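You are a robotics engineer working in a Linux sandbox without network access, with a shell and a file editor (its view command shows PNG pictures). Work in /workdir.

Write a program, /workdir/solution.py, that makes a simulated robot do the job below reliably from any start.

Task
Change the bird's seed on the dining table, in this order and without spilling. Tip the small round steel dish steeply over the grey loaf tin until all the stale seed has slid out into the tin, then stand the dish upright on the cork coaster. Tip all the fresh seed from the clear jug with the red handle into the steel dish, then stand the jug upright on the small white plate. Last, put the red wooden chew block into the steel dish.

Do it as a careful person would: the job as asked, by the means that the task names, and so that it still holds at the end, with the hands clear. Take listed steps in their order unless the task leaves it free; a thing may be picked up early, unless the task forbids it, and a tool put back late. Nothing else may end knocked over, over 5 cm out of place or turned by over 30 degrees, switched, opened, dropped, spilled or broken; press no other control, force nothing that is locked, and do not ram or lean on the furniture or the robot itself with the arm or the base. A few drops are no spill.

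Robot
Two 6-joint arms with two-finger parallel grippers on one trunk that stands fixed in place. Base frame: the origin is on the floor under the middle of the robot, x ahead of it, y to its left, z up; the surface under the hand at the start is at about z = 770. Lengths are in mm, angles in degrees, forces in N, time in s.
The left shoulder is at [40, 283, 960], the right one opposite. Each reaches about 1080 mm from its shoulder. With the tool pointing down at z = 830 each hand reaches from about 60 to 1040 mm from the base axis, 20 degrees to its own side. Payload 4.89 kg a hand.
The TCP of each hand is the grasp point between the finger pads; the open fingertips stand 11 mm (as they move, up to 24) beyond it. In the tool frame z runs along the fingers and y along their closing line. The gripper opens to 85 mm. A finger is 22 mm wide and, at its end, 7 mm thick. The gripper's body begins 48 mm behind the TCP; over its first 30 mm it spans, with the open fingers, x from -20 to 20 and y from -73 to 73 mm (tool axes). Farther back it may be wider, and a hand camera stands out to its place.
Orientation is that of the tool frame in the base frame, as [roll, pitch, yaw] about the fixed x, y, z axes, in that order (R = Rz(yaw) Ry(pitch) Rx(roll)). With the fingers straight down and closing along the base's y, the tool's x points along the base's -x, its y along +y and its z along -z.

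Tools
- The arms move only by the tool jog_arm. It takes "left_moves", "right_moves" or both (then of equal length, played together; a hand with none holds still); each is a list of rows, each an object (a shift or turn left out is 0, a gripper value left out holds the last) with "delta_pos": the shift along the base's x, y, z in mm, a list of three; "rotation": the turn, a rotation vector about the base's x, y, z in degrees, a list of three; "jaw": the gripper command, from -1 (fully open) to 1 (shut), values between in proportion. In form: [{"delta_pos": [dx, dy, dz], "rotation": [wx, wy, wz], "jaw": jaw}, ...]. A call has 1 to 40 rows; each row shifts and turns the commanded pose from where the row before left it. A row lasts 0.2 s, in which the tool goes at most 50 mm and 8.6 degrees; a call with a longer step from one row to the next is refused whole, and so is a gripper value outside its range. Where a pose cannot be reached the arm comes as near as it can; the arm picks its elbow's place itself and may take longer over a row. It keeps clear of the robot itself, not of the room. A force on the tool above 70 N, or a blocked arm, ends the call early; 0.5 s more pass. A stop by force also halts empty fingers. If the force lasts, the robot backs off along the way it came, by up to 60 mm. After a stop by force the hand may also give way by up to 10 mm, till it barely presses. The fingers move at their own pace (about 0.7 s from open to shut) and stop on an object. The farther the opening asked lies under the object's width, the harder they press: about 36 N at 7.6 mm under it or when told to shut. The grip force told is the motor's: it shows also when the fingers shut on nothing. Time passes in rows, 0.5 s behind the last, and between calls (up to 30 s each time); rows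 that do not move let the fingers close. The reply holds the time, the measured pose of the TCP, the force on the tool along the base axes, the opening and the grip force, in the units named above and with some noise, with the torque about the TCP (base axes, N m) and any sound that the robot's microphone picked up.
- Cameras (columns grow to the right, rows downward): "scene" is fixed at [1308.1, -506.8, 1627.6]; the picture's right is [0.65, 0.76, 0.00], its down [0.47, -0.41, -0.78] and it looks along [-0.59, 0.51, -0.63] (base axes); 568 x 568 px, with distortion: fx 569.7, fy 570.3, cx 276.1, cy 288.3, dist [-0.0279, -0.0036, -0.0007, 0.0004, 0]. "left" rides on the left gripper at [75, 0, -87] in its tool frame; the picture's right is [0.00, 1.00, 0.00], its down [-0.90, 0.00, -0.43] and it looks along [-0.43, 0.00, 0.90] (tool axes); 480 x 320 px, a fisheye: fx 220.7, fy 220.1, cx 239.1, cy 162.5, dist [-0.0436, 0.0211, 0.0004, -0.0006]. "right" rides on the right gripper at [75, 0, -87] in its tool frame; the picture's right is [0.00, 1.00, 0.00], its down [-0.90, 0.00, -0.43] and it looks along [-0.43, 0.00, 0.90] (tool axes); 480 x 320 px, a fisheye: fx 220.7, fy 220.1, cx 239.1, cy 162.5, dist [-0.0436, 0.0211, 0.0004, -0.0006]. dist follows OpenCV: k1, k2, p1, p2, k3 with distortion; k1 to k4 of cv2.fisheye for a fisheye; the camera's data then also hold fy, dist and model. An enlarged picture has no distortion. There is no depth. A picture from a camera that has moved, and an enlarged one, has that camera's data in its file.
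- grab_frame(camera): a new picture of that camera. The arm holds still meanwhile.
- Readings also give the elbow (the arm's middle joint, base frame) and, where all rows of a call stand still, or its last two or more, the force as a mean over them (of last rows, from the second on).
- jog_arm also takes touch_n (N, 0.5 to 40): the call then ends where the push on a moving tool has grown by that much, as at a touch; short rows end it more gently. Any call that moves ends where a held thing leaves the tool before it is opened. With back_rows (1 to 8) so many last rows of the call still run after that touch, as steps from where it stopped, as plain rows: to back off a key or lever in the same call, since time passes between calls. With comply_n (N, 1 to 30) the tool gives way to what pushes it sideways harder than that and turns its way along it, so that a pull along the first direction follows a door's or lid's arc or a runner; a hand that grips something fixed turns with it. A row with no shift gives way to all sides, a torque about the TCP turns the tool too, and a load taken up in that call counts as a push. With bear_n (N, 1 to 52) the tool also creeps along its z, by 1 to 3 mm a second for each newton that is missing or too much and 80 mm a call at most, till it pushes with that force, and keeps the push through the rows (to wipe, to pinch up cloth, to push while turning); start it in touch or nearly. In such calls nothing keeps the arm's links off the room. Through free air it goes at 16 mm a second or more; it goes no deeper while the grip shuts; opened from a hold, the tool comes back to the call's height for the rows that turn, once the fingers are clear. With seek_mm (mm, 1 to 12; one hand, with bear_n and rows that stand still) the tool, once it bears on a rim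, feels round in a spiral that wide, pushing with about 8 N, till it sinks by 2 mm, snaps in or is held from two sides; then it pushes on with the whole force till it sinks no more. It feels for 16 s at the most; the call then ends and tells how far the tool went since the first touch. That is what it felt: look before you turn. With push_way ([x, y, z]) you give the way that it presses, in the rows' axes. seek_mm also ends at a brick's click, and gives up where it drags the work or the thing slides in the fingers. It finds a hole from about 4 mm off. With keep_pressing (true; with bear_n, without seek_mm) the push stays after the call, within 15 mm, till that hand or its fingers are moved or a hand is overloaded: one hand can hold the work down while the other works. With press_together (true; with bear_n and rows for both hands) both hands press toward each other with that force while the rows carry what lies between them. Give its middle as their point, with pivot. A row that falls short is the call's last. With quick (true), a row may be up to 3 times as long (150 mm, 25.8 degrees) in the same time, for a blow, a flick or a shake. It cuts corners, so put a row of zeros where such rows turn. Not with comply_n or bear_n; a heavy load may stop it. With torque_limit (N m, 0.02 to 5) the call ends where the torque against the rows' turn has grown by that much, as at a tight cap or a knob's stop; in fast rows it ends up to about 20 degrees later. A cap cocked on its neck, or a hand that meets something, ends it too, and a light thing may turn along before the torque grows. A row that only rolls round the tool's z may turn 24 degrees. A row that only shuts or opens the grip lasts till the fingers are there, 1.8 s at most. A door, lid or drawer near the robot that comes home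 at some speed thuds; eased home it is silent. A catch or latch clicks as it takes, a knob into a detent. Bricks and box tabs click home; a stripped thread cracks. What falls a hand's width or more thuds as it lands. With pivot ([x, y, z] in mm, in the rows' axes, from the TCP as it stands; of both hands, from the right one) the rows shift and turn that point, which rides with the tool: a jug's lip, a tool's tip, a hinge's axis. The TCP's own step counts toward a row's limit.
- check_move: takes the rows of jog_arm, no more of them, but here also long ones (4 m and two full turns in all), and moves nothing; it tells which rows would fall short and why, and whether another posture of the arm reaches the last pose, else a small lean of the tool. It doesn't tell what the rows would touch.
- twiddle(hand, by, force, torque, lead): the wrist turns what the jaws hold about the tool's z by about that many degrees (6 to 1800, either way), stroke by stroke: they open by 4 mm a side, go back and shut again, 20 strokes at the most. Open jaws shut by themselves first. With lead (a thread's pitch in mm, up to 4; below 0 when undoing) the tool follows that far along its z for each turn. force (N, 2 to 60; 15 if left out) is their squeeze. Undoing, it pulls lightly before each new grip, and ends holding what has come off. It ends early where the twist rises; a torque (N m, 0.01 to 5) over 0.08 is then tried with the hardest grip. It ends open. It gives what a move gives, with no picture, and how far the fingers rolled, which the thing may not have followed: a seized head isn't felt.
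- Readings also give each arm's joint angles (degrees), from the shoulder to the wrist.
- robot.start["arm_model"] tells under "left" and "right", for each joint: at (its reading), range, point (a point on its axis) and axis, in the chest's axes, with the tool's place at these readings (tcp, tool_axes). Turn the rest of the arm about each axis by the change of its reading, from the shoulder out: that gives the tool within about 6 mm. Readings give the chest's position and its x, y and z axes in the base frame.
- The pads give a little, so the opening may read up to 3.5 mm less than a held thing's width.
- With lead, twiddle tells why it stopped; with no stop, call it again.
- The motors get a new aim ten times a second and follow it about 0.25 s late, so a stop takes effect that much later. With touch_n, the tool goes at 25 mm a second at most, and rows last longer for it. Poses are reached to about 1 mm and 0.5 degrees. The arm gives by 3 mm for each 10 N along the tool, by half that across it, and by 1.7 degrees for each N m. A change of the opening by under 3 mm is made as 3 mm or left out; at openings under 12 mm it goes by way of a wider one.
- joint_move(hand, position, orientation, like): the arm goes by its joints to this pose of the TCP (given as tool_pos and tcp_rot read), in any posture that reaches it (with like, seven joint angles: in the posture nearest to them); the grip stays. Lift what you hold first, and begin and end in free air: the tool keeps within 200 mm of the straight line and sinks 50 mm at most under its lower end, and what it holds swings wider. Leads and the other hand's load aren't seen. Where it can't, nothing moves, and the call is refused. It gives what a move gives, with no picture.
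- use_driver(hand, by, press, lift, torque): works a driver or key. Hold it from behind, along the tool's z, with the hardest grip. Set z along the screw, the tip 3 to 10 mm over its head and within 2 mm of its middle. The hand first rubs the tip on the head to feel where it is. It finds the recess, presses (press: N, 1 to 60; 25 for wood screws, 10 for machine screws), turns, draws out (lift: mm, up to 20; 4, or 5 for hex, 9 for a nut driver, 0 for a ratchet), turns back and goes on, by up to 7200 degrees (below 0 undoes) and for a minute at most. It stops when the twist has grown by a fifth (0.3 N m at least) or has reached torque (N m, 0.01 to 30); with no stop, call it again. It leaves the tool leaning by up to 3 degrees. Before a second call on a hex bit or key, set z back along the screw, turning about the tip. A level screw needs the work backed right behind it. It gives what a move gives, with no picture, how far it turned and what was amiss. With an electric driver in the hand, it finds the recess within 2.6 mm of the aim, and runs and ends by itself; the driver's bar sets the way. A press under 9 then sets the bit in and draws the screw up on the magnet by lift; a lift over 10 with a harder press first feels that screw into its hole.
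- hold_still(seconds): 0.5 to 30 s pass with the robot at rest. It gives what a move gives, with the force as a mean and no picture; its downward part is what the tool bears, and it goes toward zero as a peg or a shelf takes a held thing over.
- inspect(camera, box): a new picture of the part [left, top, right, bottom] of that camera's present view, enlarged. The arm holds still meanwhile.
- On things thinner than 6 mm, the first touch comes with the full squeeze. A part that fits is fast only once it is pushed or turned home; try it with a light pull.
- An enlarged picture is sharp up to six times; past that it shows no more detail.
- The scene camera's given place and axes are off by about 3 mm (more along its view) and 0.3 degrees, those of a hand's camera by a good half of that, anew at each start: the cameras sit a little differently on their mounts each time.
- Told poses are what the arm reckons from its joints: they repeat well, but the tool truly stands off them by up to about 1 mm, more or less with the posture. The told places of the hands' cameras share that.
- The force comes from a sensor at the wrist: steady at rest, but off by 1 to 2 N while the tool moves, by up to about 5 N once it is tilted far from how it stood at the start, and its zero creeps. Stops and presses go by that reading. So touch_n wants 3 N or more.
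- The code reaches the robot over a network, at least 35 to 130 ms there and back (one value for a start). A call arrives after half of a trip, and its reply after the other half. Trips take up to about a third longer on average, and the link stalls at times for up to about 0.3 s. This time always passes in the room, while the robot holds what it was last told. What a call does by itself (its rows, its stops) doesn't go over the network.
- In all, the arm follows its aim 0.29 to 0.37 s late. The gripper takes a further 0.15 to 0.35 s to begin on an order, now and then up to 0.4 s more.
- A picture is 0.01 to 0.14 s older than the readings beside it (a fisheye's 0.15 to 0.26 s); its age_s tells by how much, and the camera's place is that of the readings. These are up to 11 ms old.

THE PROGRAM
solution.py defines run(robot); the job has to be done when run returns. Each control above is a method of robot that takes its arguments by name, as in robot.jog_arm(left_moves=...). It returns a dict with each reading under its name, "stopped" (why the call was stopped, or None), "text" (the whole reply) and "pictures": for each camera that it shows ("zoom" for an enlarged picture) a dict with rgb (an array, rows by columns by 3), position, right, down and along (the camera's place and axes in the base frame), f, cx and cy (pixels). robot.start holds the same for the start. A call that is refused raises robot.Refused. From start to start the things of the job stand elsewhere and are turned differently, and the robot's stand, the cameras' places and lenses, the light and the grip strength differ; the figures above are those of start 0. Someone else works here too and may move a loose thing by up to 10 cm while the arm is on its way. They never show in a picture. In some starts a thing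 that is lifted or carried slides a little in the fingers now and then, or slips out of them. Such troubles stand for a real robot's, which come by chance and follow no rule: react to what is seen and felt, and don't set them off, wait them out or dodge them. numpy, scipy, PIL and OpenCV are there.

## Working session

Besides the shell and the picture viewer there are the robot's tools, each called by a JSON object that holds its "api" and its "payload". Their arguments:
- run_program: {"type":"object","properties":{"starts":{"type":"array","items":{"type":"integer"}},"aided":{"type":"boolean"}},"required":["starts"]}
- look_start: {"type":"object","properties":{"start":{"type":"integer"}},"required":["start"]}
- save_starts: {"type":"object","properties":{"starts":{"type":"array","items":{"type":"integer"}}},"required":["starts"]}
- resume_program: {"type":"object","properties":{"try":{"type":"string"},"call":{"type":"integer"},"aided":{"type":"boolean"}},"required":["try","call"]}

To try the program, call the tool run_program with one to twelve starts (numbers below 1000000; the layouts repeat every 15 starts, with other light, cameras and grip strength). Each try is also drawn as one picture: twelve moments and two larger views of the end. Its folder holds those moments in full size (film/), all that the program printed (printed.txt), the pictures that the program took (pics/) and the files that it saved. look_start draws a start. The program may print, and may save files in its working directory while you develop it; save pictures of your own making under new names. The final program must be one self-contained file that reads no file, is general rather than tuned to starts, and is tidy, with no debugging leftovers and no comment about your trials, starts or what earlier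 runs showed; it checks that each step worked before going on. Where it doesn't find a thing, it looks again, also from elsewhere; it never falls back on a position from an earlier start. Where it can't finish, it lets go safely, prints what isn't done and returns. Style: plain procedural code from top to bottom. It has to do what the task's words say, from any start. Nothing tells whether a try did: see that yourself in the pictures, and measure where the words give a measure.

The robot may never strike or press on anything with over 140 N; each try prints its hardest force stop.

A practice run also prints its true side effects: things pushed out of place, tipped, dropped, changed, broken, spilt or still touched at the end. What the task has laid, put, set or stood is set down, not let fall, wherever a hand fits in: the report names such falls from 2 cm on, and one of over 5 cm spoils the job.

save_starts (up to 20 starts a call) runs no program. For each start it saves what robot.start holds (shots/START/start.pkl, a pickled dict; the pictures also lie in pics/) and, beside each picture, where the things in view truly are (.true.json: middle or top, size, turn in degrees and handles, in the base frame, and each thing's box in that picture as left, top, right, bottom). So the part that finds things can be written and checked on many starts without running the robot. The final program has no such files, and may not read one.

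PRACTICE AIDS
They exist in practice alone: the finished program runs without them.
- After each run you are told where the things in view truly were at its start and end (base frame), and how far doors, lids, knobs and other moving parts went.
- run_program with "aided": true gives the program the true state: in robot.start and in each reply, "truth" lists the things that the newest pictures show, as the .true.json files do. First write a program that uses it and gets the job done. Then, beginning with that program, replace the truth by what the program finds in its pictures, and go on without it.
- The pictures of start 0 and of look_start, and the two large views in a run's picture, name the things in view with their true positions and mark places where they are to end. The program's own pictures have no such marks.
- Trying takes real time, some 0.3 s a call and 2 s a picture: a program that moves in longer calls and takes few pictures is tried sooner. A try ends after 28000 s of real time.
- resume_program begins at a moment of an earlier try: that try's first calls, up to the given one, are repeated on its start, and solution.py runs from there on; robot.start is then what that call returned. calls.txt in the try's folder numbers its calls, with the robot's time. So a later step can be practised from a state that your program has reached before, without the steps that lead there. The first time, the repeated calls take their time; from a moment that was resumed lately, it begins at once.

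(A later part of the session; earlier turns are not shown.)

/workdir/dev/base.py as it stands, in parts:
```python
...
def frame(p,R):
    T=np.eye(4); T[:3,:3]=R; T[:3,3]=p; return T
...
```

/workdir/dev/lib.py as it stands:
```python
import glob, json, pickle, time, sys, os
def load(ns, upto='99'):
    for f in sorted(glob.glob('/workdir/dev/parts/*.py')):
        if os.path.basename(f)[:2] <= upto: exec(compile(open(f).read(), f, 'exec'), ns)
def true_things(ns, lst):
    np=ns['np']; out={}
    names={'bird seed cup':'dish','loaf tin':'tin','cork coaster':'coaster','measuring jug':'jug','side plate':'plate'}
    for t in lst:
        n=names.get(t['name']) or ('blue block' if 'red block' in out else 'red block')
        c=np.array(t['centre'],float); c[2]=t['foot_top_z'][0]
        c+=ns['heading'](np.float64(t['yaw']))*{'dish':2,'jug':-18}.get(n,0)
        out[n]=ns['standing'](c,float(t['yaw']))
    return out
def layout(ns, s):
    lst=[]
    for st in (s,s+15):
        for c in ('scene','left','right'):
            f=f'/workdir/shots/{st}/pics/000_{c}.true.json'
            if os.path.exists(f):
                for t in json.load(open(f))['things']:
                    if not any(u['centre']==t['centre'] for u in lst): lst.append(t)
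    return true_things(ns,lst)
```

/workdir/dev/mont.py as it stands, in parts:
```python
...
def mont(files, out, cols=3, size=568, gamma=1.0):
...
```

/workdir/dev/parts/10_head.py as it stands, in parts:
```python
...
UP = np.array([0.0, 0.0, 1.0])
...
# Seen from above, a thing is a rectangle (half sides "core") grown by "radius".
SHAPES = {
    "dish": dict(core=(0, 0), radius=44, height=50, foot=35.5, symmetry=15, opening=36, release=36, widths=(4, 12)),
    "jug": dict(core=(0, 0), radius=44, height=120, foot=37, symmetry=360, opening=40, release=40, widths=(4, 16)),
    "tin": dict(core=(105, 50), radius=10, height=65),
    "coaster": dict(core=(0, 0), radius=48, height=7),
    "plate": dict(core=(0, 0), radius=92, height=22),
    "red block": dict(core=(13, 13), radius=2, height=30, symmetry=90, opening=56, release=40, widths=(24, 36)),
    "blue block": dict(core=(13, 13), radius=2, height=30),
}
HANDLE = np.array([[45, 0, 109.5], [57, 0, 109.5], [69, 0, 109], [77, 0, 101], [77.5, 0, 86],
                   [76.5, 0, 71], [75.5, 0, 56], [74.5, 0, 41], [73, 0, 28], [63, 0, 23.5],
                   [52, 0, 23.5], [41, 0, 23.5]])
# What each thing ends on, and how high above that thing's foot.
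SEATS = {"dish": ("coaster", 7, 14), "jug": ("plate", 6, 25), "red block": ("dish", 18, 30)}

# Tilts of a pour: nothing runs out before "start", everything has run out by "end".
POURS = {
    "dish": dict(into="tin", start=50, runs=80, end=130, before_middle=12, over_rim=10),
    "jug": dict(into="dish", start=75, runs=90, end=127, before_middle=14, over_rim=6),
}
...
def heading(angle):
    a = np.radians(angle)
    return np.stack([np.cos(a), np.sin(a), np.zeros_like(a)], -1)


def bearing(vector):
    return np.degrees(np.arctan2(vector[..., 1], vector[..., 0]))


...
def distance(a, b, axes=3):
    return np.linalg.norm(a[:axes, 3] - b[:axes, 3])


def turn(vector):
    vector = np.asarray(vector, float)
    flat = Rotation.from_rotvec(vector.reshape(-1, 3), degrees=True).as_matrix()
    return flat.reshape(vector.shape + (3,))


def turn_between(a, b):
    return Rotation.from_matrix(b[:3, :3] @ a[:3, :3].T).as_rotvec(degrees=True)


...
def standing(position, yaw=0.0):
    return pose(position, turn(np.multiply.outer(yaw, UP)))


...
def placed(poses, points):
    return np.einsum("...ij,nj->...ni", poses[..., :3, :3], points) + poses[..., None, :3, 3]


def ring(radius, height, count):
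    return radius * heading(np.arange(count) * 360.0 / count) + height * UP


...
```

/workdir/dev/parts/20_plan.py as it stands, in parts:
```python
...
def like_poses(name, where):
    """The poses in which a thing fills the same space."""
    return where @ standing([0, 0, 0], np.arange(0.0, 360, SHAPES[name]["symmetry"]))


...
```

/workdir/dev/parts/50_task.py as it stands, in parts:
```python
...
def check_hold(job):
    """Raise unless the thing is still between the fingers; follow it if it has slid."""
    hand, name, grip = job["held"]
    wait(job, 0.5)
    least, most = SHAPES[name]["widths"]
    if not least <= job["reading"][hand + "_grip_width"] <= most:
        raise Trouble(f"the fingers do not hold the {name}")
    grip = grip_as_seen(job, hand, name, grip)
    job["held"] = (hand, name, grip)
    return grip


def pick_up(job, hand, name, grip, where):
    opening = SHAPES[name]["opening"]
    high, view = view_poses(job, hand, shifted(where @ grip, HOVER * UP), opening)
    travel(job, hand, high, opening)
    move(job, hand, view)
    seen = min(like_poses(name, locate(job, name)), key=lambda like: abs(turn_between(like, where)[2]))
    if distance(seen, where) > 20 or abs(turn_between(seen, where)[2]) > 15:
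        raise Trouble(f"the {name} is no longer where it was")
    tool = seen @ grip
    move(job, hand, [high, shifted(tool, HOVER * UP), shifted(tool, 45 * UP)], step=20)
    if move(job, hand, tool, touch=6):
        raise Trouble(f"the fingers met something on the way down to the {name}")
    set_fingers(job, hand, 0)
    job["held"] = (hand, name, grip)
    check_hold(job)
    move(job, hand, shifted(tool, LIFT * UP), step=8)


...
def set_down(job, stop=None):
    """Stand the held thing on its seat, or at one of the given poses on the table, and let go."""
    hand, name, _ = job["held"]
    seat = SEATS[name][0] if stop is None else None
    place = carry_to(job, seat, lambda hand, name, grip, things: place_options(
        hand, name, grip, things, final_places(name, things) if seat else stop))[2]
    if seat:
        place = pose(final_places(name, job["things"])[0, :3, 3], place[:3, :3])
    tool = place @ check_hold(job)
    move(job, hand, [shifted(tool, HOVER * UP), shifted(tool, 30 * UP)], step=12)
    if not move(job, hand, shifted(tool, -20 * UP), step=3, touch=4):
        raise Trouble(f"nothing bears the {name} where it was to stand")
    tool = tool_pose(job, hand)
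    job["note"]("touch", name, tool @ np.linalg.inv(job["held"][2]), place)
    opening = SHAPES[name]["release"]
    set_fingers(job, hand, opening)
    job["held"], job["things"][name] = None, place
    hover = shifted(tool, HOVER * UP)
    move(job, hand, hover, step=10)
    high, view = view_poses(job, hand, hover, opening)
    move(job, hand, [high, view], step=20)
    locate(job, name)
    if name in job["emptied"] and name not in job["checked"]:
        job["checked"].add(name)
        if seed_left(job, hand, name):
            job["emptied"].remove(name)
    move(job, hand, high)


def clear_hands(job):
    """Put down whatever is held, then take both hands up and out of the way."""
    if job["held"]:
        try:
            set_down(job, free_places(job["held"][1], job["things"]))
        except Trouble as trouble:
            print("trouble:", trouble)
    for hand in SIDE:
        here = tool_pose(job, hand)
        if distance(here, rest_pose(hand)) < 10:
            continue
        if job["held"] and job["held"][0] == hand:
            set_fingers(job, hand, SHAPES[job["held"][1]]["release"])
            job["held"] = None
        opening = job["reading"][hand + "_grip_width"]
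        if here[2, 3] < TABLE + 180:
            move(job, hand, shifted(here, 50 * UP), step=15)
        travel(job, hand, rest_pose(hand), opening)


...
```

View /workdir/pics/m.png

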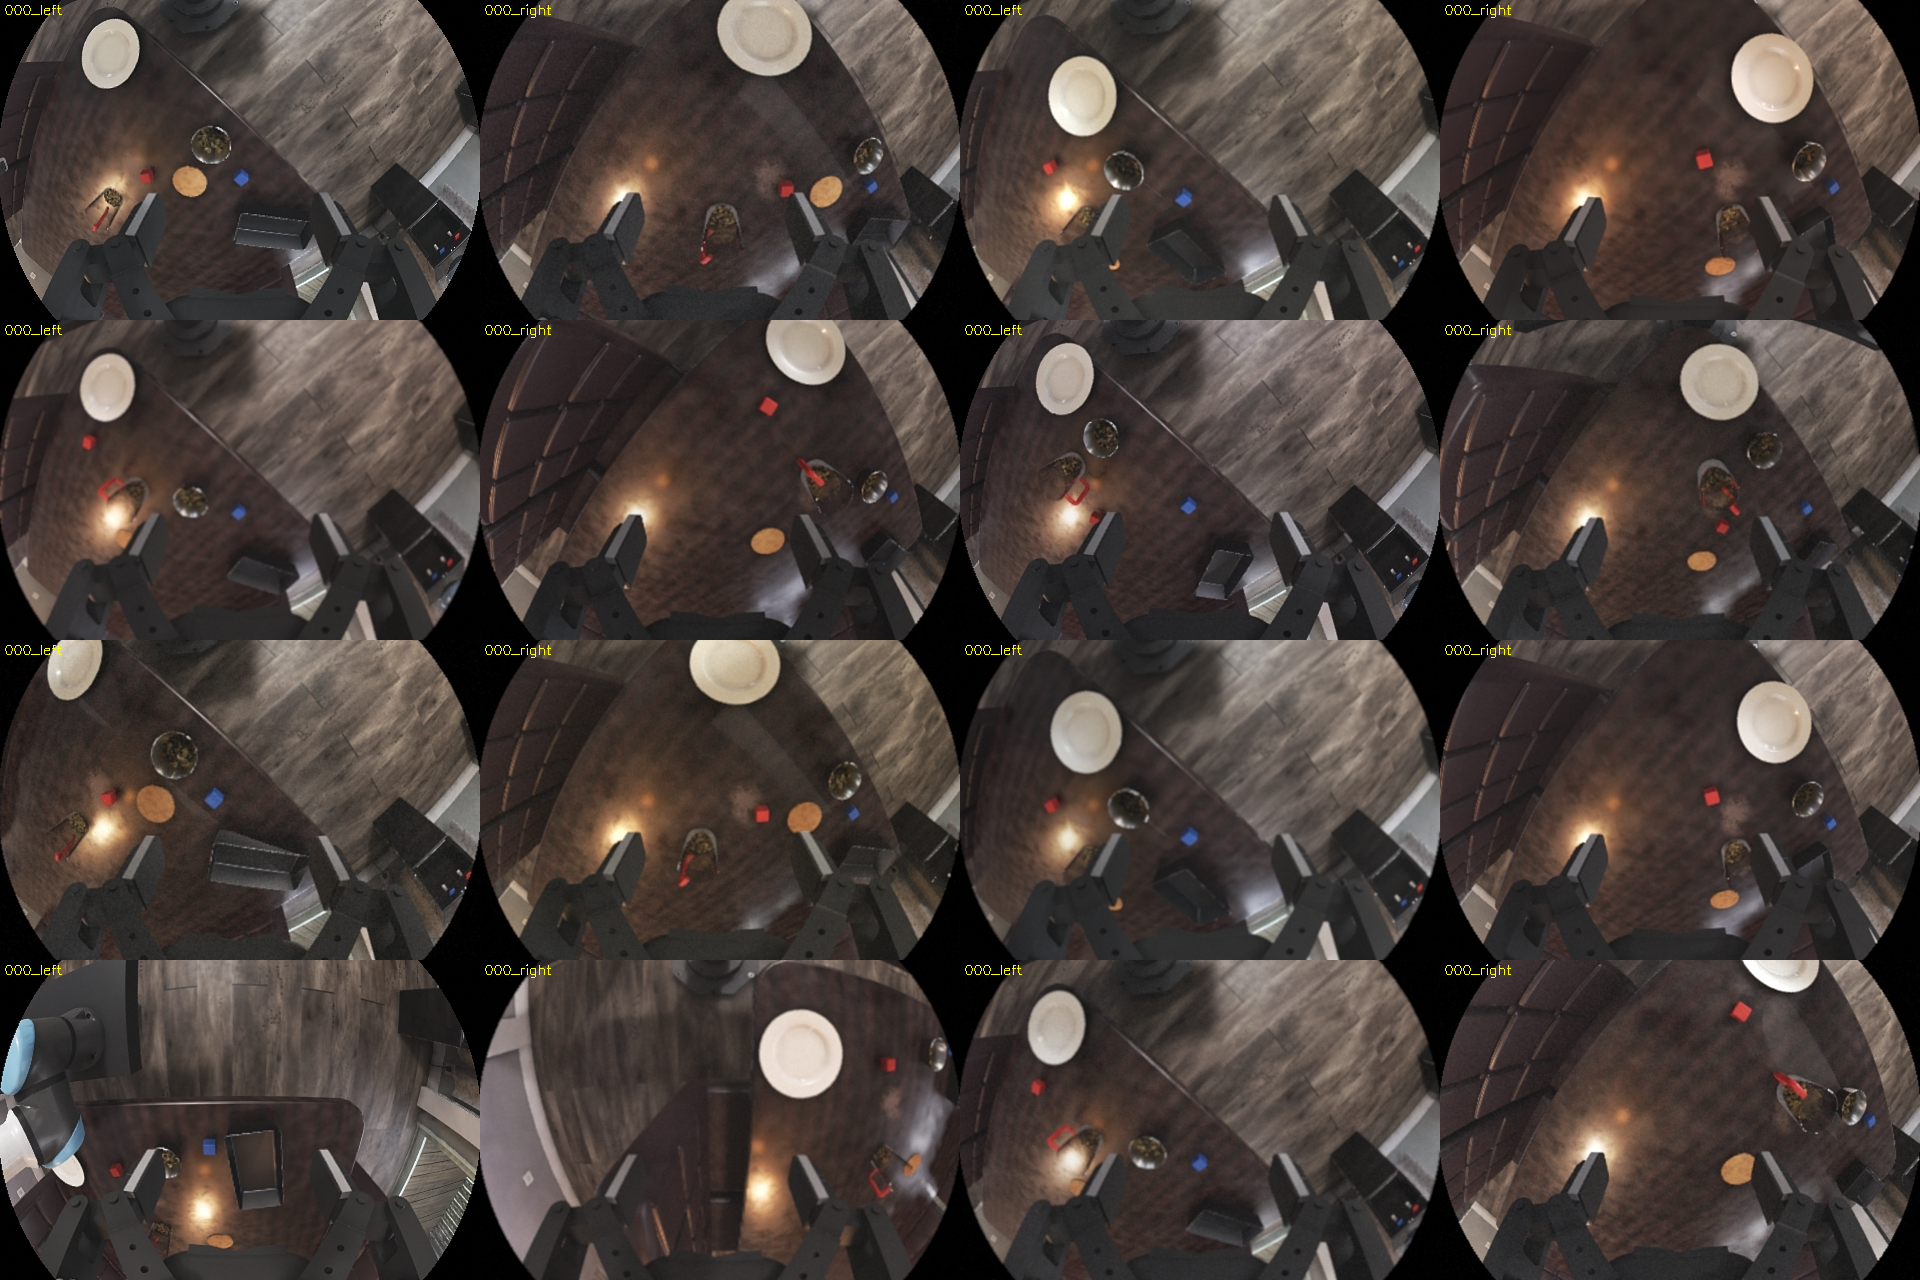

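```bash
cd /workdir && cat > dev/parts/30_see.py <<'E'

# ---------------------------------------------------------------- seeing

def project(camera, points):
    """Pixel columns and rows of points in the base frame."""
    axes = np.column_stack([camera["right"], camera["down"], camera["along"]])
    x, y, z = np.moveaxis(((points - camera["position"]) @ axes).astype(np.float32), -1, 0)
    k = [float(value) for value in camera.get("dist", (0, 0))]
    if camera.get("model") == "fisheye":
        off = np.hypot(x, y) + 1e-6
        angle = np.arctan2(off, z)
        scale = angle * (1 + np.polyval(k[::-1] + [0], angle ** 2)) / off
    else:
        z = np.maximum(z, 1)
        off = np.minimum((x * x + y * y) / (z * z), 1)
        scale = (1 + k[0] * off + k[1] * off ** 2) / z
    return (camera["f"] * scale * x + camera["cx"], camera.get("fy", camera["f"]) * scale * y + camera["cy"])


def ramp(values, zero, one):
    return np.clip((values - zero) / (one - zero), 0, 1)


def colour_map(picture, colour):
    """How well each pixel has one of the things' colours, from 0 to 1."""
    r, g, b = cv2.split(cv2.GaussianBlur(picture["rgb"].astype(np.float32), (0, 0), 0.7) + 4)
    warm, cool = np.log(r / g), np.log(b / g)
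    return {"red": ramp(warm, 0.45, 0.75) * ramp(cool, -0.45, -0.3),
            "blue": ramp(cool - warm, 0.3, 0.5),
            "cork": ramp(np.hypot(warm - 0.37, cool + 0.46), 0.3, 0.18) * ramp(r, 70, 110),
            "white": ramp(np.hypot(warm - 0.05, cool + 0.05), 0.3, 0.2) * ramp(g, 90, 130),
            "grey": ramp(np.hypot(warm, cool), 0.3, 0.1),
            "any": np.ones_like(r)}[colour]


def edge_map(picture, blur):
    """Cosine and sine of twice the direction of the edges, each weakened where the edge is faint."""
    image = cv2.GaussianBlur(picture["rgb"].astype(np.float32), (0, 0), 0.7 + blur / 8)
    dx, dy = cv2.Sobel(image, -1, 1, 0) / 8, cv2.Sobel(image, -1, 0, 1) / 8
    xx, yy, xy = (cv2.GaussianBlur(part.mean(-1), (0, 0), blur) for part in (dx * dx, dy * dy, dx * dy))
    return np.dstack([xx - yy, 2 * xy]) / (xx + yy + FAINT ** 2 / blur)[..., None]


def outline_of(name, count):
    """Evenly spaced points round a thing's top edge, and as many a little farther along it."""
    shape = SHAPES[name]
    around = ring(1, 0, 360) @ turn(0.5 * UP)
    dense = np.sign(around) * (*shape["core"], 0) + (shape["radius"] - 0.7) * around + (shape["height"] - 1) * UP
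    dense = np.vstack([dense, dense[:1]])
    along = np.concatenate([[0], np.cumsum(np.linalg.norm(np.diff(dense, axis=0), axis=1))])
    marks = (np.arange(count) + 0.5) / count * along[-1]
    return [np.column_stack([np.interp(marks + on, along, part) for part in dense.T]) for on in (0, 0.5)]


def edges_of(name, eyes, count):
    """Like outline_of, with a vessel's sides and foot as seen from each of these places."""
    shape = SHAPES[name]
    edges = [np.broadcast_to(points, (len(eyes), count, 3)) for points in outline_of(name, count)]
    if "foot" not in shape:
        return edges
    flare = (shape["radius"] - shape["foot"]) / shape["height"]
    span = np.arccos(np.clip((shape["foot"] + flare * eyes[:, 2]) / np.hypot(*eyes[:, :2].T), -1, 0.95))
    steps = np.linspace(0.15, 0.85, count // 6)
    across = np.concatenate([-np.ones_like(steps), np.ones_like(steps), 2 * steps - 1])
    level = np.concatenate([steps, steps, 0 * steps]) * shape["height"]
    for i, on in enumerate((0, 0.5)):
        angle = bearing(eyes)[:, None] + np.degrees(span)[:, None] * across + on * (level == 0)
        z = (level + on * (level > 0))[:, None]
        edges[i] = np.concatenate([edges[i], (shape["foot"] + flare * z) * heading(angle) + z * UP], 1)
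    return edges


def spots_of(name):
    """Points that lie within a thing and show its colour."""
    shape = SHAPES[name]
    if name == "jug":
        return HANDLE[1:-1]
    if "block" in name:
        return np.array(list(itertools.product((-9, 9), (-9, 9), (8, 24))), float)
    return outline_of(name, 8)[0] * (0.8, 0.8, 0.9)


def likeness(picture, name, poses, tolerance):
    """How well a thing at each pose fits a picture, from 0 to 1, and how much of it would be in view."""
    colour, eye = SHAPES[name]["colour"], picture["position"]
    pixels = tolerance * picture["f"] / np.median(np.linalg.norm(poses[:, :3, 3] - eye, axis=1))
    blur = 2 ** np.round(np.log2(np.clip(pixels / 2, 1, 16)))
    maps = picture["maps"]
    if blur not in maps:
        maps[blur] = edge_map(picture, blur)
    if (colour, blur) not in maps:
        maps[colour, blur] = cv2.GaussianBlur(colour_map(picture, colour), (0, 0), blur * 0.6)

    def sample(image, column, row):
        return cv2.remap(image, column.astype(np.float32), row.astype(np.float32), cv2.INTER_LINEAR)

    eyes = np.einsum("nji,nj->ni", poses[:, :3, :3], eye - poses[:, :3, 3])
    (u, v), (u_on, v_on) = (project(picture, points @ poses[:, :3, :3].transpose(0, 2, 1) + poses[:, None, :3, 3])
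                            for points in edges_of(name, eyes, 24 if tolerance > 6 else 72))
    du, dv = u_on - u, v_on - v
    cos, sin = np.moveaxis(sample(maps[blur], u, v), -1, 0)
    agree = (cos * (dv * dv - du * du) - sin * 2 * du * dv) / (du * du + dv * dv + 1e-12)
    seen = sample(picture["clear"], u, v)
    edge = ((agree * seen).sum(1) + UNSEEN * 0.01) / (seen.sum(1) + 0.01)
    u, v = project(picture, placed(poses, spots_of(name)))
    shown = sample(picture["clear"], u, v)
    tint = ((sample(maps[colour, blur], u, v) * shown).sum(1) + 0.5) / (shown.sum(1) + 1)
    return edge * tint if colour != "any" else edge, seen.mean(1)


def refine(picture, name, where, frame, step, finest):
    """Shift and turn a pose in the x-y plane of a frame until it fits best: (pose, fit, share in view)."""
    grid = np.array(list(itertools.product(range(-2, 3), repeat=3)), float)
    while True:
        moves = standing(step * grid * (1, 1, 0), step * grid[:, 2] * SHAPES[name]["turn_rate"])
        poses = frame @ moves @ np.linalg.inv(frame) @ where
        fit, seen = likeness(picture, name, poses, step)
        best = np.argmax(fit * seen + UNSEEN * (1 - seen) - 1e-4 * abs(grid).sum(1))
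        where, step = poses[best], step / 2
        if step < finest:
            return where, fit[best], seen[best]
E
python3 - <<'E'
h=open('/workdir/dev/parts/10_head.py').read()
a=h.index('SHAPES = {'); b=h.index('HANDLE =')
h=h[:a]+'''SHAPES = {
    "plate": dict(core=(0, 0), radius=92, height=22, colour="white", symmetry=0),
    "jug": dict(core=(0, 0), radius=44, height=120, foot=37, colour="red", symmetry=360),
    "tin": dict(core=(105, 50), radius=10, height=65, colour="grey", symmetry=180),
    "dish": dict(core=(0, 0), radius=44, height=50, foot=35.5, colour="any", symmetry=0),
    "coaster": dict(core=(0, 0), radius=48, height=7, colour="cork", symmetry=0),
    "red block": dict(core=(12, 12), radius=3, height=30, colour="red", symmetry=90),
    "blue block": dict(core=(12, 12), radius=3, height=30, colour="blue", symmetry=90),
}
for n,r in zip(SHAPES,(0,.8,.5,1,0,2.5,2.5)): SHAPES[n]["turn_rate"]=r
FAINT=2.5
UNSEEN=0.2
# Finger openings to come and to let go with, and the widths that tell of a hold.
FINGERS = {
    "dish": dict(come=36, go=36, widths=(4, 12)),
    "jug": dict(come=40, go=40, widths=(4, 16)),
    "red block": dict(come=56, go=40, widths=(24, 36)),
}
'''+h[b:]
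open('/workdir/dev/parts/10_head.py','w').write(h)
import re
for f in ('20_plan','50_task'):
    p=open(f'/workdir/dev/parts/{f}.py').read()
    p=p.replace('SHAPES[name]["opening"]','FINGERS[name]["come"]').replace('SHAPES[name]["release"]','FINGERS[name]["go"]').replace('SHAPES[name]["widths"]','FINGERS[name]["widths"]').replace('SHAPES[job["held"][1]]["release"]','FINGERS[job["held"][1]]["go"]').replace('np.arange(0.0, 360, SHAPES[name]["symmetry"])','np.arange(0.0, 360, SHAPES[name]["symmetry"] or 15)')
    open(f'/workdir/dev/parts/{f}.py','w').write(p)
E
cat > dev/t11.py <<'E'
import sys; sys.path.insert(0,'dev')
from lib import *
load(globals(),'40')
np.set_printoptions(precision=2,suppress=True,linewidth=200)
if len(sys.argv)>1: exec(sys.argv[1])
R={}
for s in range(20):
    th=layout(globals(),s%15); d=pickle.load(open(f'shots/{s}/start.pkl','rb'))
    for cam,p in d['pictures'].items():
        p['maps']={}; p['clear']=np.ones(p['rgb'].shape[:2],np.float32)
        if cam!='scene': p['clear'][190:]=0
        for n,T in th.items():
            W,fit,seen=refine(p,n,T,T,4,0.5)
            if seen>0.9: R.setdefault((n,cam=='scene'),[]).append((fit,distance(W,T),abs(turn_between(T,W)[2]),likeness(p,n,W[None],12)[0][0]))
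for k,l in sorted(R.items()):
    l=np.array(l); print(k,len(l),'fit',np.percentile(l[:,0],[0,10,50,100]),'coarse',np.percentile(l[:,3],[0,10,50]),'err',np.percentile(l[:,1],[50,90,100]),'yaw',np.percentile(l[:,2],[50,90,100]))
E
time python3 dev/t11.py
```

```text
('blue block', False) 17 fit [0.16 0.49 0.62 0.71] coarse [0.16 0.28 0.41] err [ 4.71  7.68 12.02] yaw [ 1.25  3.75 25.  ]
('blue block', True) 13 fit [0.22 0.5  0.61 0.74] coarse [0.05 0.16 0.39] err [ 6.04 11.07 14.53] yaw [1.25 3.5  6.25]
('coaster', False) 2 fit [0.69 0.71 0.79 0.88] coarse [0.62 0.64 0.74] err [ 6.18  9.47 10.3 ] yaw [0. 0. 0.]
('coaster', True) 20 fit [0.82 0.87 0.92 0.93] coarse [0.57 0.81 0.87] err [ 5.    7.99 11.24] yaw [0. 0. 0.]
('dish', False) 31 fit [0.39 0.45 0.52 0.72] coarse [0.35 0.39 0.49] err [ 7.86 10.95 16.01] yaw [ 5.  10.5 13. ]
('dish', True) 20 fit [0.37 0.46 0.54 0.68] coarse [0.3  0.32 0.5 ] err [ 8.09 12.69 15.33] yaw [ 5. 11. 12.]
('jug', False) 12 fit [0.29 0.29 0.43 0.53] coarse [0.21 0.22 0.38] err [ 5.44  8.95 15.17] yaw [2.  4.6 5.6]
('jug', True) 20 fit [0.34 0.39 0.49 0.69] coarse [0.24 0.26 0.36] err [ 6.02  9.96 12.57] yaw [0.8  2.84 5.6 ]
('plate', False) 29 fit [0.92 0.93 0.93 0.94] coarse [0.9  0.92 0.93] err [4.   6.08 7.5 ] yaw [0. 0. 0.]
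('plate', True) 20 fit [0.64 0.89 0.93 0.94] coarse [0.59 0.84 0.92] err [ 7.07 10.39 12.81] yaw [0. 0. 0.]
('red block', False) 35 fit [0.54 0.59 0.69 0.8 ] coarse [0.39 0.42 0.55] err [3.55 6.63 9.  ] yaw [1.25 2.5  7.5 ]
('red block', True) 20 fit [0.45 0.58 0.67 0.78] coarse [0.15 0.25 0.43] err [ 5.87  9.69 12.66] yaw [2.5  3.88 6.25]
('tin', True) 20 fit [0.6  0.66 0.77 0.88] coarse [0.56 0.6  0.74] err [ 5.12  9.74 11.39] yaw [0.5  0.75 0.75]
real	0m9.252s
user	0m8.938s
sys	0m0.201s
```

```bash
cd /workdir && cat >> dev/lib.py <<'E'
def overlay(ns,p,items,centre,half_mm=110,size=400,label=''):
    np=ns['np']; cv2=ns['cv2']
    u,v=ns['project'](p,np.asarray(centre,float)); half=min(half_mm*p['f']/np.linalg.norm(centre-p['position']),170); k=size/2/half
    M=np.array([[k,0,size/2-k*u],[0,k,size/2-k*v]],float)
    im=cv2.warpAffine(p['rgb'][:,:,::-1].copy(),M,(size,size),flags=cv2.INTER_CUBIC); im=(255*(im/255.)**0.75).astype(np.uint8)
    if 'clear' in p:
        m=cv2.warpAffine(p['clear'],M,(size,size)); im[...,0]=np.where(m<.5,np.minimum(im[...,0].astype(int)+70,255),im[...,0])
    for n,T,col in items:
        eye=ns['placed'](np.linalg.inv(T),p['position'][None])
        P=np.vstack([ns['edges_of'](n,eye,48)[0][0],ns['spots_of'](n)[:None if n=='jug' else 0]])
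        a,b=ns['project'](p,ns['placed'](T,P))
        for x,y in zip(a,b): cv2.circle(im,(int((k*(x-u)+size/2)*8),int((k*(y-v)+size/2)*8)),9,col,-1,cv2.LINE_AA,3)
    cv2.putText(im,label,(4,14),0,0.45,(0,255,255),1)
    return im
E
cat > dev/t12.py <<'E'
import sys; sys.path.insert(0,'dev')
from lib import *; from mont import mont
load(globals(),'40')
np.set_printoptions(precision=1,suppress=True,linewidth=200)
ims=[]
for s in (0,3,8,16):
    th=layout(globals(),s%15); d=pickle.load(open(f'shots/{s}/start.pkl','rb'))
    for cam,p in d['pictures'].items():
        p['maps']={}; p['clear']=np.ones(p['rgb'].shape[:2],np.float32)
        if cam!='scene': p['clear'][190:]=0
        o=[]
        for n,T in th.items():
            W,fit,seen=refine(p,n,T,T,4,0.5)
            if seen>0.9: o.append(f'{n} {W[:2,3]-T[:2,3]}')
            if (n,cam) in (('dish','scene'),('dish','left'),('jug','scene'),('dish','right')): ims.append(overlay(globals(),p,[(n,T,(0,255,0)),(n,W,(0,0,255))],T[:3,3]+30*UP,label=f'{s} {cam} {fit:.2f}'))
        print(s,cam,*o)
mont(ims,'pics/m.png',4,400)
E
python3 dev/t12.py
```

```text
0 scene dish [-1.   1.1] tin [ 0.7 -6.8] coaster [ 1.9 -3.1] jug [-0.5  1. ] plate [ 8.2 -4.5] red block [ 2.8 -3.1] blue block [-0.  -2.8]
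0 right dish [ 3.4 -2.1]
0 left dish [-0.5 -7.4] plate [ 1.2 -1.6] red block [ 0.8 -3.5] blue block [-2.5 -0.5]
3 scene dish [-3.4 -9.1] tin [ 7.4 -4.2] coaster [ 6.4 -4.5] jug [5.9 1.3] plate [ 9.1 -4.2] red block [ 9.1 -3. ]
3 right dish [-7.   1.5] red block [-1.4 -1.5]
3 left plate [3.9 3.7] red block [0.4 5.6]
8 scene dish [-7.2 -3.8] tin [-1.8 -1. ] coaster [-3.8 -2.7] jug [-2.9 -2.5] plate [-10.   -0.9] red block [-5.5 -0.5]
8 right dish [ 0.1 -7.1] plate [-4.3 -1.2] red block [-6.2  0.3]
8 left dish [ -0.5 -15.4] plate [-3.7 -3.3] red block [-5.4 -4. ]
16 scene dish [0.  2.5] tin [0.1 0.7] coaster [-0.8 -0.6] jug [-1.5 -5.8] plate [ 2.9 -5.9] red block [-1.1 -1.5] blue block [-3.3  0.8]
16 right dish [8.4 1.2] plate [ 2.5 -4.4] red block [-2.2 -1.2] blue block [-2.3 -2.6]
16 left dish [ 4.8 -4.4] plate [1.  5.6] red block [-2.6  8.6]
```

View /workdir/pics/m.png

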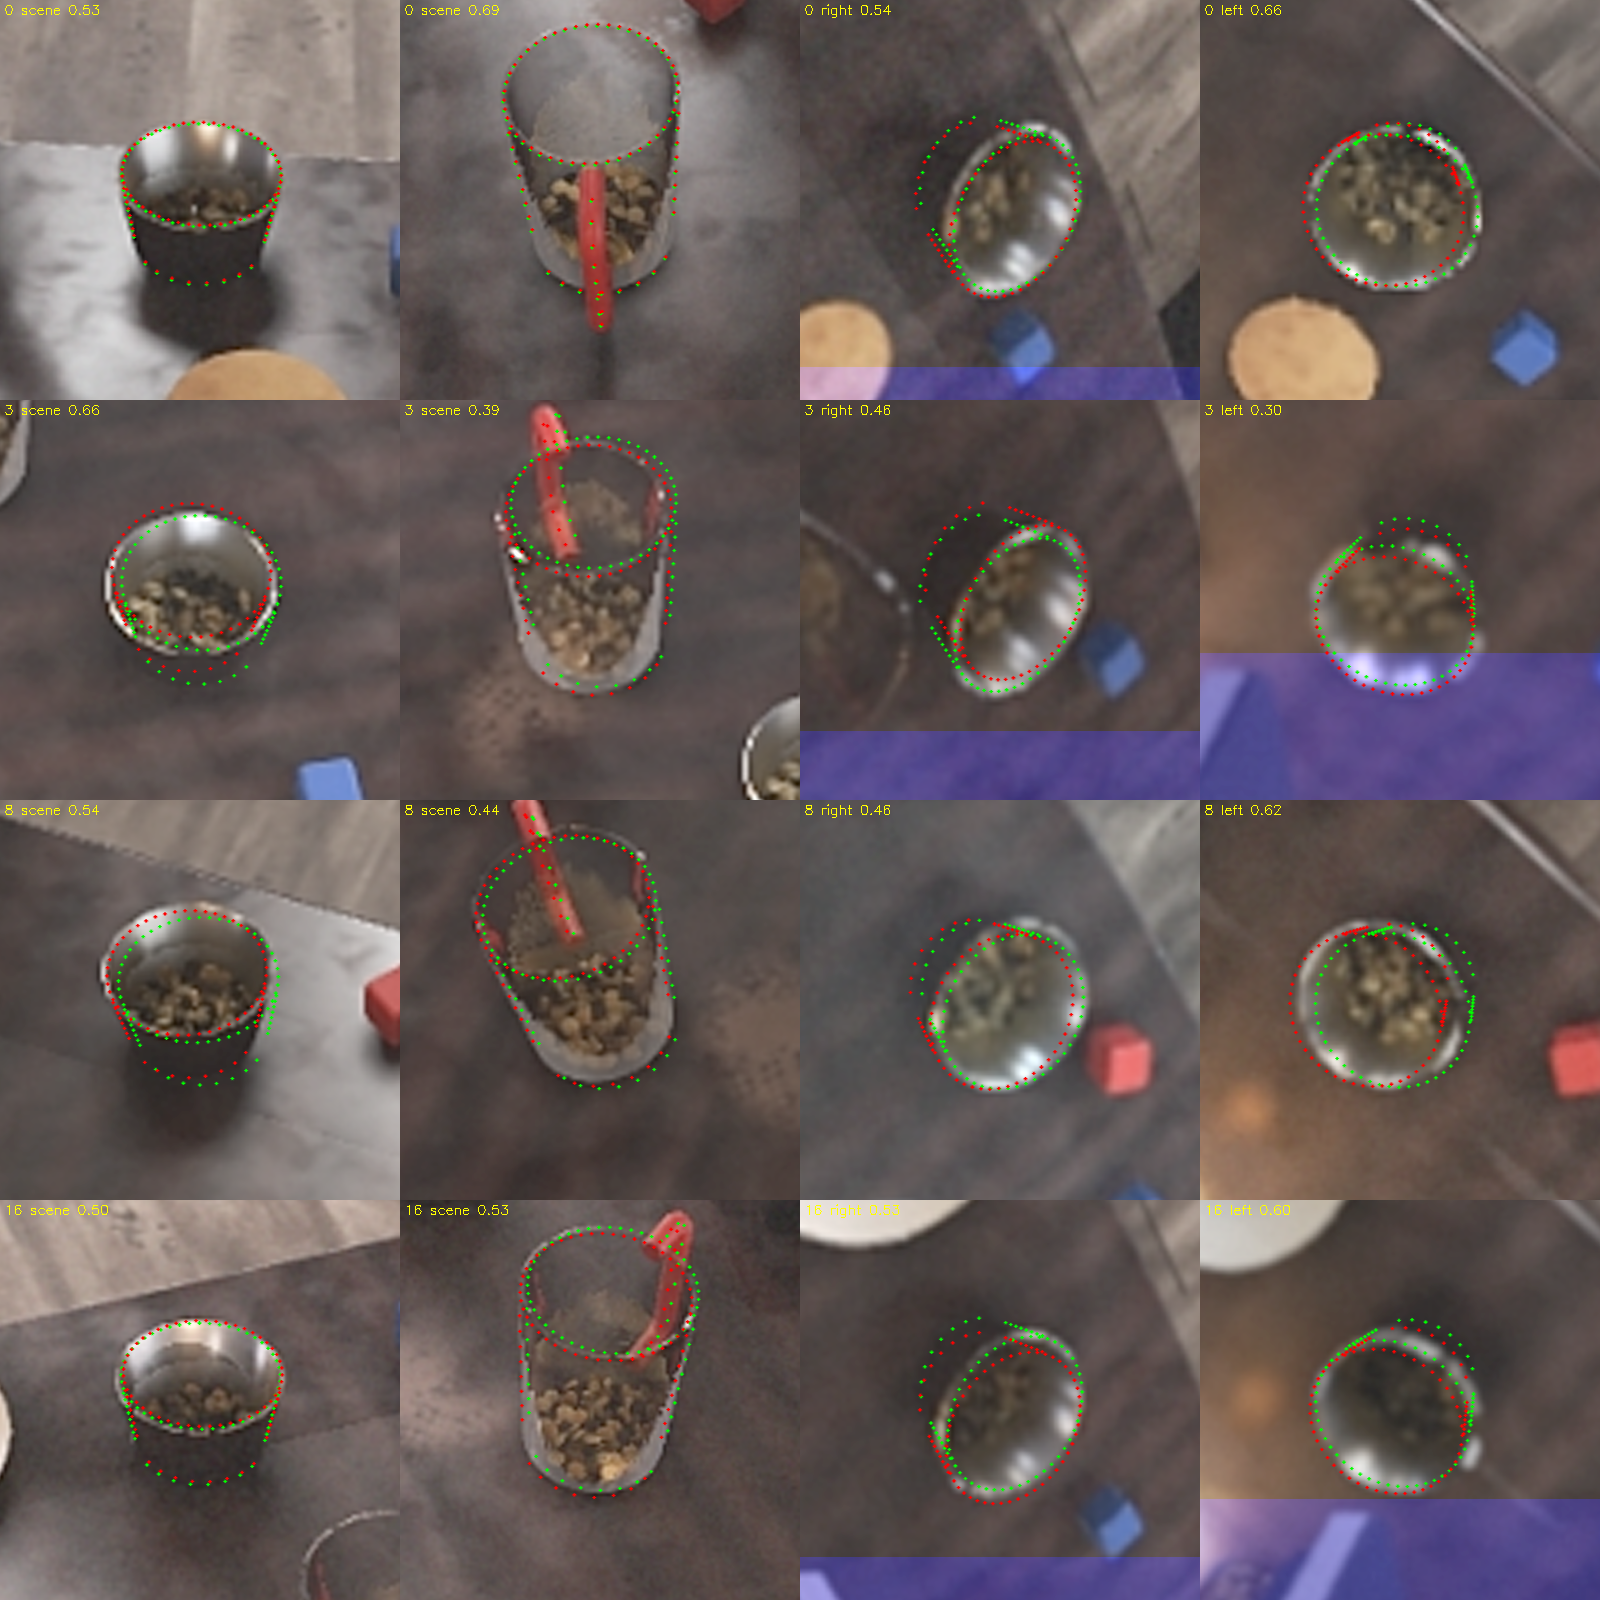

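```bash
cd /workdir && cat >> dev/lib.py <<'E'
def log_truth(ns,e):
    """true poses from a log entry, matched to the names by the program's own belief"""
    np=ns['np']; out={}
    names={'bird seed cup':'dish','loaf tin':'tin','cork coaster':'coaster','measuring jug':'jug','side plate':'plate'}
    blocks=[t for t in e['truth'] if 'block' in t['name']]
    for t in e['truth']:
        n=names.get(t['name'])
        if n is None:
            if t not in blocks: continue
            n='red block' if t is blocks[0] else 'blue block'
            if 'blue block' in e['things']: n='blue block' if np.linalg.norm(e['things']['blue block'][:2,3]-t['centre'][:2])<25 else 'red block'
        if t['tilt']>12 and 'block' not in n: continue
        c=np.array(t['centre'],float); c[2]=t['foot_top_z'][0]
        c+=ns['heading'](np.float64(t['yaw']))*{'dish':2,'jug':-18}.get(n,0)
        out[n]=ns['standing'](c,float(t['yaw']))
    return out
E
cat > dev/t13.py <<'E'
import sys; sys.path.insert(0,'dev')
from lib import *; from mont import mont
load(globals(),'40')
np.set_printoptions(precision=1,suppress=True,linewidth=200)
ims=[]
for run in ('010_start31','010_start41','010_start44'):
    L=pickle.load(open(f'runs/{run}/log.pkl','rb'))
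    for i,e in enumerate(L[:20]):
        if e['tag']=='locate' and e['name']=='dish' :
            T=log_truth(globals(),e)['dish']
            for cam,p in e['pics'].items():
                p['maps']={}; p['clear']=np.ones(p['rgb'].shape[:2],np.float32)
                W,fit,seen=refine(p,'dish',T,T,4,0.5)
                ims.append(overlay(globals(),p,[('dish',W,(0,0,255))],T[:3,3]+30*UP,half_mm=65,size=480,label=f'{run} {i} {cam} {fit:.2f} {W[:2,3]-T[:2,3]}'))
mont(ims[:12],'pics/m.png',4,480)
E
python3 dev/t13.py
```

```text
(no output)
```

View /workdir/pics/m.png

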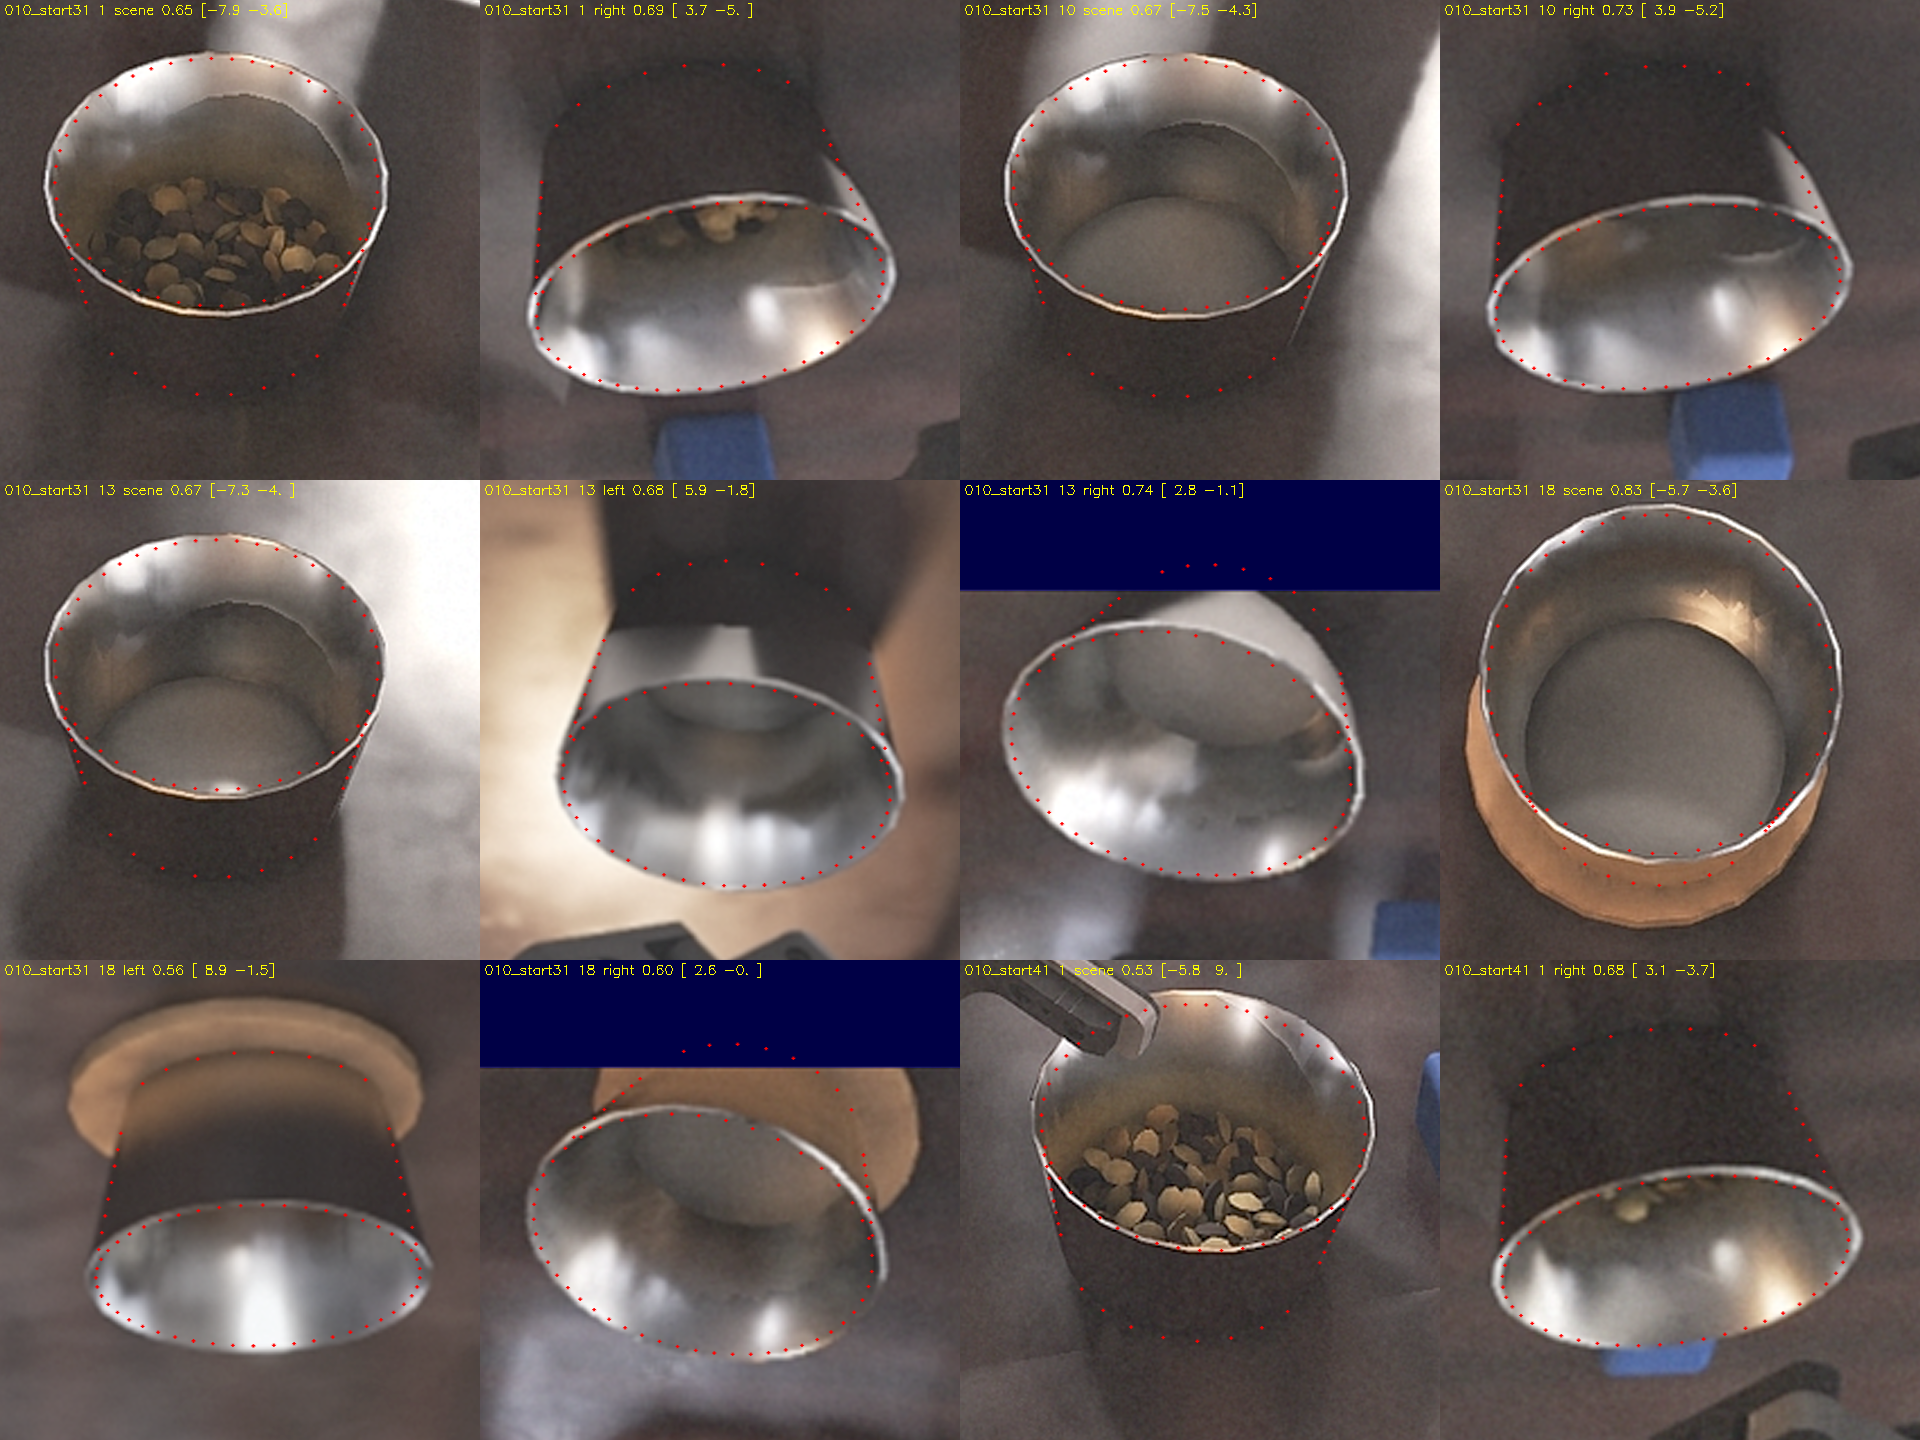

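```bash
cd /workdir && python3 - <<'E'
p=open('dev/parts/30_see.py').read()
p=p.replace('''(shape["radius"] - 0.7) * around + (shape["height"] - 1) * UP''','''shape["rim"][0] * around + shape["rim"][1] * UP''')
open('dev/parts/30_see.py','w').write(p)
h=open('dev/parts/10_head.py').read()
h=h.replace('FAINT=2.5','for n in SHAPES: SHAPES[n]["rim"]=(SHAPES[n]["radius"]-.7,SHAPES[n]["height"]-1)\nFAINT=2.5')
open('dev/parts/10_head.py','w').write(h)
E
cat > dev/t14.py <<'E'
import sys; sys.path.insert(0,'dev')
from lib import *; from mont import mont
load(globals(),'40')
np.set_printoptions(precision=2,suppress=True,linewidth=200)
D={}
for run in ('010_start31','010_start41','010_start44'):
    L=pickle.load(open(f'runs/{run}/log.pkl','rb'))
    for i,e in enumerate(L[:23] if '44' in run else L):
        if e['tag'] not in('locate','survey'): continue
        tr=log_truth(globals(),e)
        for cam,p in e['pics'].items():
            if 'dist' in p: continue
            p['maps']={}; p['clear']=np.ones(p['rgb'].shape[:2],np.float32)
            for n,T in tr.items():
                if e['held'] and e['held'][1]==n: continue
                if likeness(p,n,T[None],4)[1][0]>0.99: D.setdefault(n,[]).append((p,T))
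for n,l in D.items():
    r0,z0=SHAPES[n]['rim']
    l=l[::max(1,len(l)//16)]
    print(n,len(l))
    for dr in (-2,-1,0,1,2,3):
        SHAPES[n]['rim']=(r0+dr,z0); o=[]
        for p,T in l:
            W,fit,seen=refine(p,n,T,T,4,0.5); d=T[:3,3]-p['position']; h=heading(bearing(d)); el=np.arctan2(-d[2],np.hypot(*d[:2]))
            o.append((fit,(W[:3,3]-T[:3,3])@h*np.tan(el)))
        o=np.array(o); g=o[:,0]>0.35
        print('   r',round(r0+dr,1),'fit',o[g,0].mean().round(3),g.sum(),'z should be',(z0+np.median(o[g,1])).round(1),'+-',(o[g,1].std()/g.sum()**.5).round(1))
E
python3 dev/t14.py
```

```text
dish 17
   r 41.3 fit 0.518 17 z should be 49.8 +- 2.1
   r 42.3 fit 0.566 17 z should be 51.3 +- 2.0
   r 43.3 fit 0.638 17 z should be 53.5 +- 2.1
   r 44.3 fit 0.696 17 z should be 53.1 +- 2.2
   r 45.3 fit 0.727 17 z should be 52.9 +- 2.3
   r 46.3 fit 0.742 17 z should be 52.7 +- 2.3
blue block 28
   r 0.3 fit 0.645 21 z should be 28.7 +- 1.6
   r 1.3 fit 0.708 20 z should be 28.6 +- 1.6
   r 2.3 fit 0.728 20 z should be 28.6 +- 1.4
   r 3.3 fit 0.72 20 z should be 28.9 +- 1.4
   r 4.3 fit 0.65 20 z should be 29.0 +- 1.4
   r 5.3 fit 0.532 18 z should be 28.3 +- 1.4
tin 7
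   r 7.3 fit 0.525 5 z should be 60.9 +- 0.7
   r 8.3 fit 0.526 5 z should be 60.5 +- 0.6
   r 9.3 fit 0.528 5 z should be 61.0 +- 0.5
   r 10.3 fit 0.512 5 z should be 60.9 +- 0.4
   r 11.3 fit 0.487 5 z should be 61.3 +- 0.3
   r 12.3 fit 0.464 4 z should be 62.0 +- 0.6
jug 26
   r 41.3 fit 0.522 21 z should be 118.0 +- 1.5
   r 42.3 fit 0.571 21 z should be 117.7 +- 1.6
   r 43.3 fit 0.572 22 z should be 118.7 +- 1.5
   r 44.3 fit 0.568 22 z should be 119.0 +- 1.5
   r 45.3 fit 0.545 22 z should be 119.2 +- 1.5
   r 46.3 fit 0.5 21 z should be 118.7 +- 1.5
red block 29
   r 0.3 fit 0.626 25 z should be 28.4 +- 1.6
   r 1.3 fit 0.67 26 z should be 28.3 +- 1.5
   r 2.3 fit 0.71 25 z should be 28.4 +- 1.5
   r 3.3 fit 0.69 25 z should be 28.3 +- 1.5
   r 4.3 fit 0.622 23 z should be 28.4 +- 1.6
   r 5.3 fit 0.522 22 z should be 28.5 +- 1.7
coaster 31
   r 45.3 fit 0.626 6 z should be 4.1 +- 2.1
   r 46.3 fit 0.596 8 z should be 4.1 +- 3.4
   r 47.3 fit 0.579 9 z should be 3.6 +- 3.0
   r 48.3 fit 0.571 9 z should be 3.5 +- 3.0
   r 49.3 fit 0.544 9 z should be 4.1 +- 3.0
   r 50.3 fit 0.58 6 z should be 3.9 +- 0.8
plate 7
   r 89.3 fit 0.722 7 z should be 18.5 +- 2.6
   r 90.3 fit 0.798 7 z should be 18.7 +- 2.7
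   r 91.3 fit 0.819 7 z should be 19.3 +- 2.8
   r 92.3 fit 0.821 7 z should be 18.9 +- 2.7
   r 93.3 fit 0.796 7 z should be 18.4 +- 2.6
   r 94.3 fit 0.684 7 z should be 18.9 +- 2.5
```

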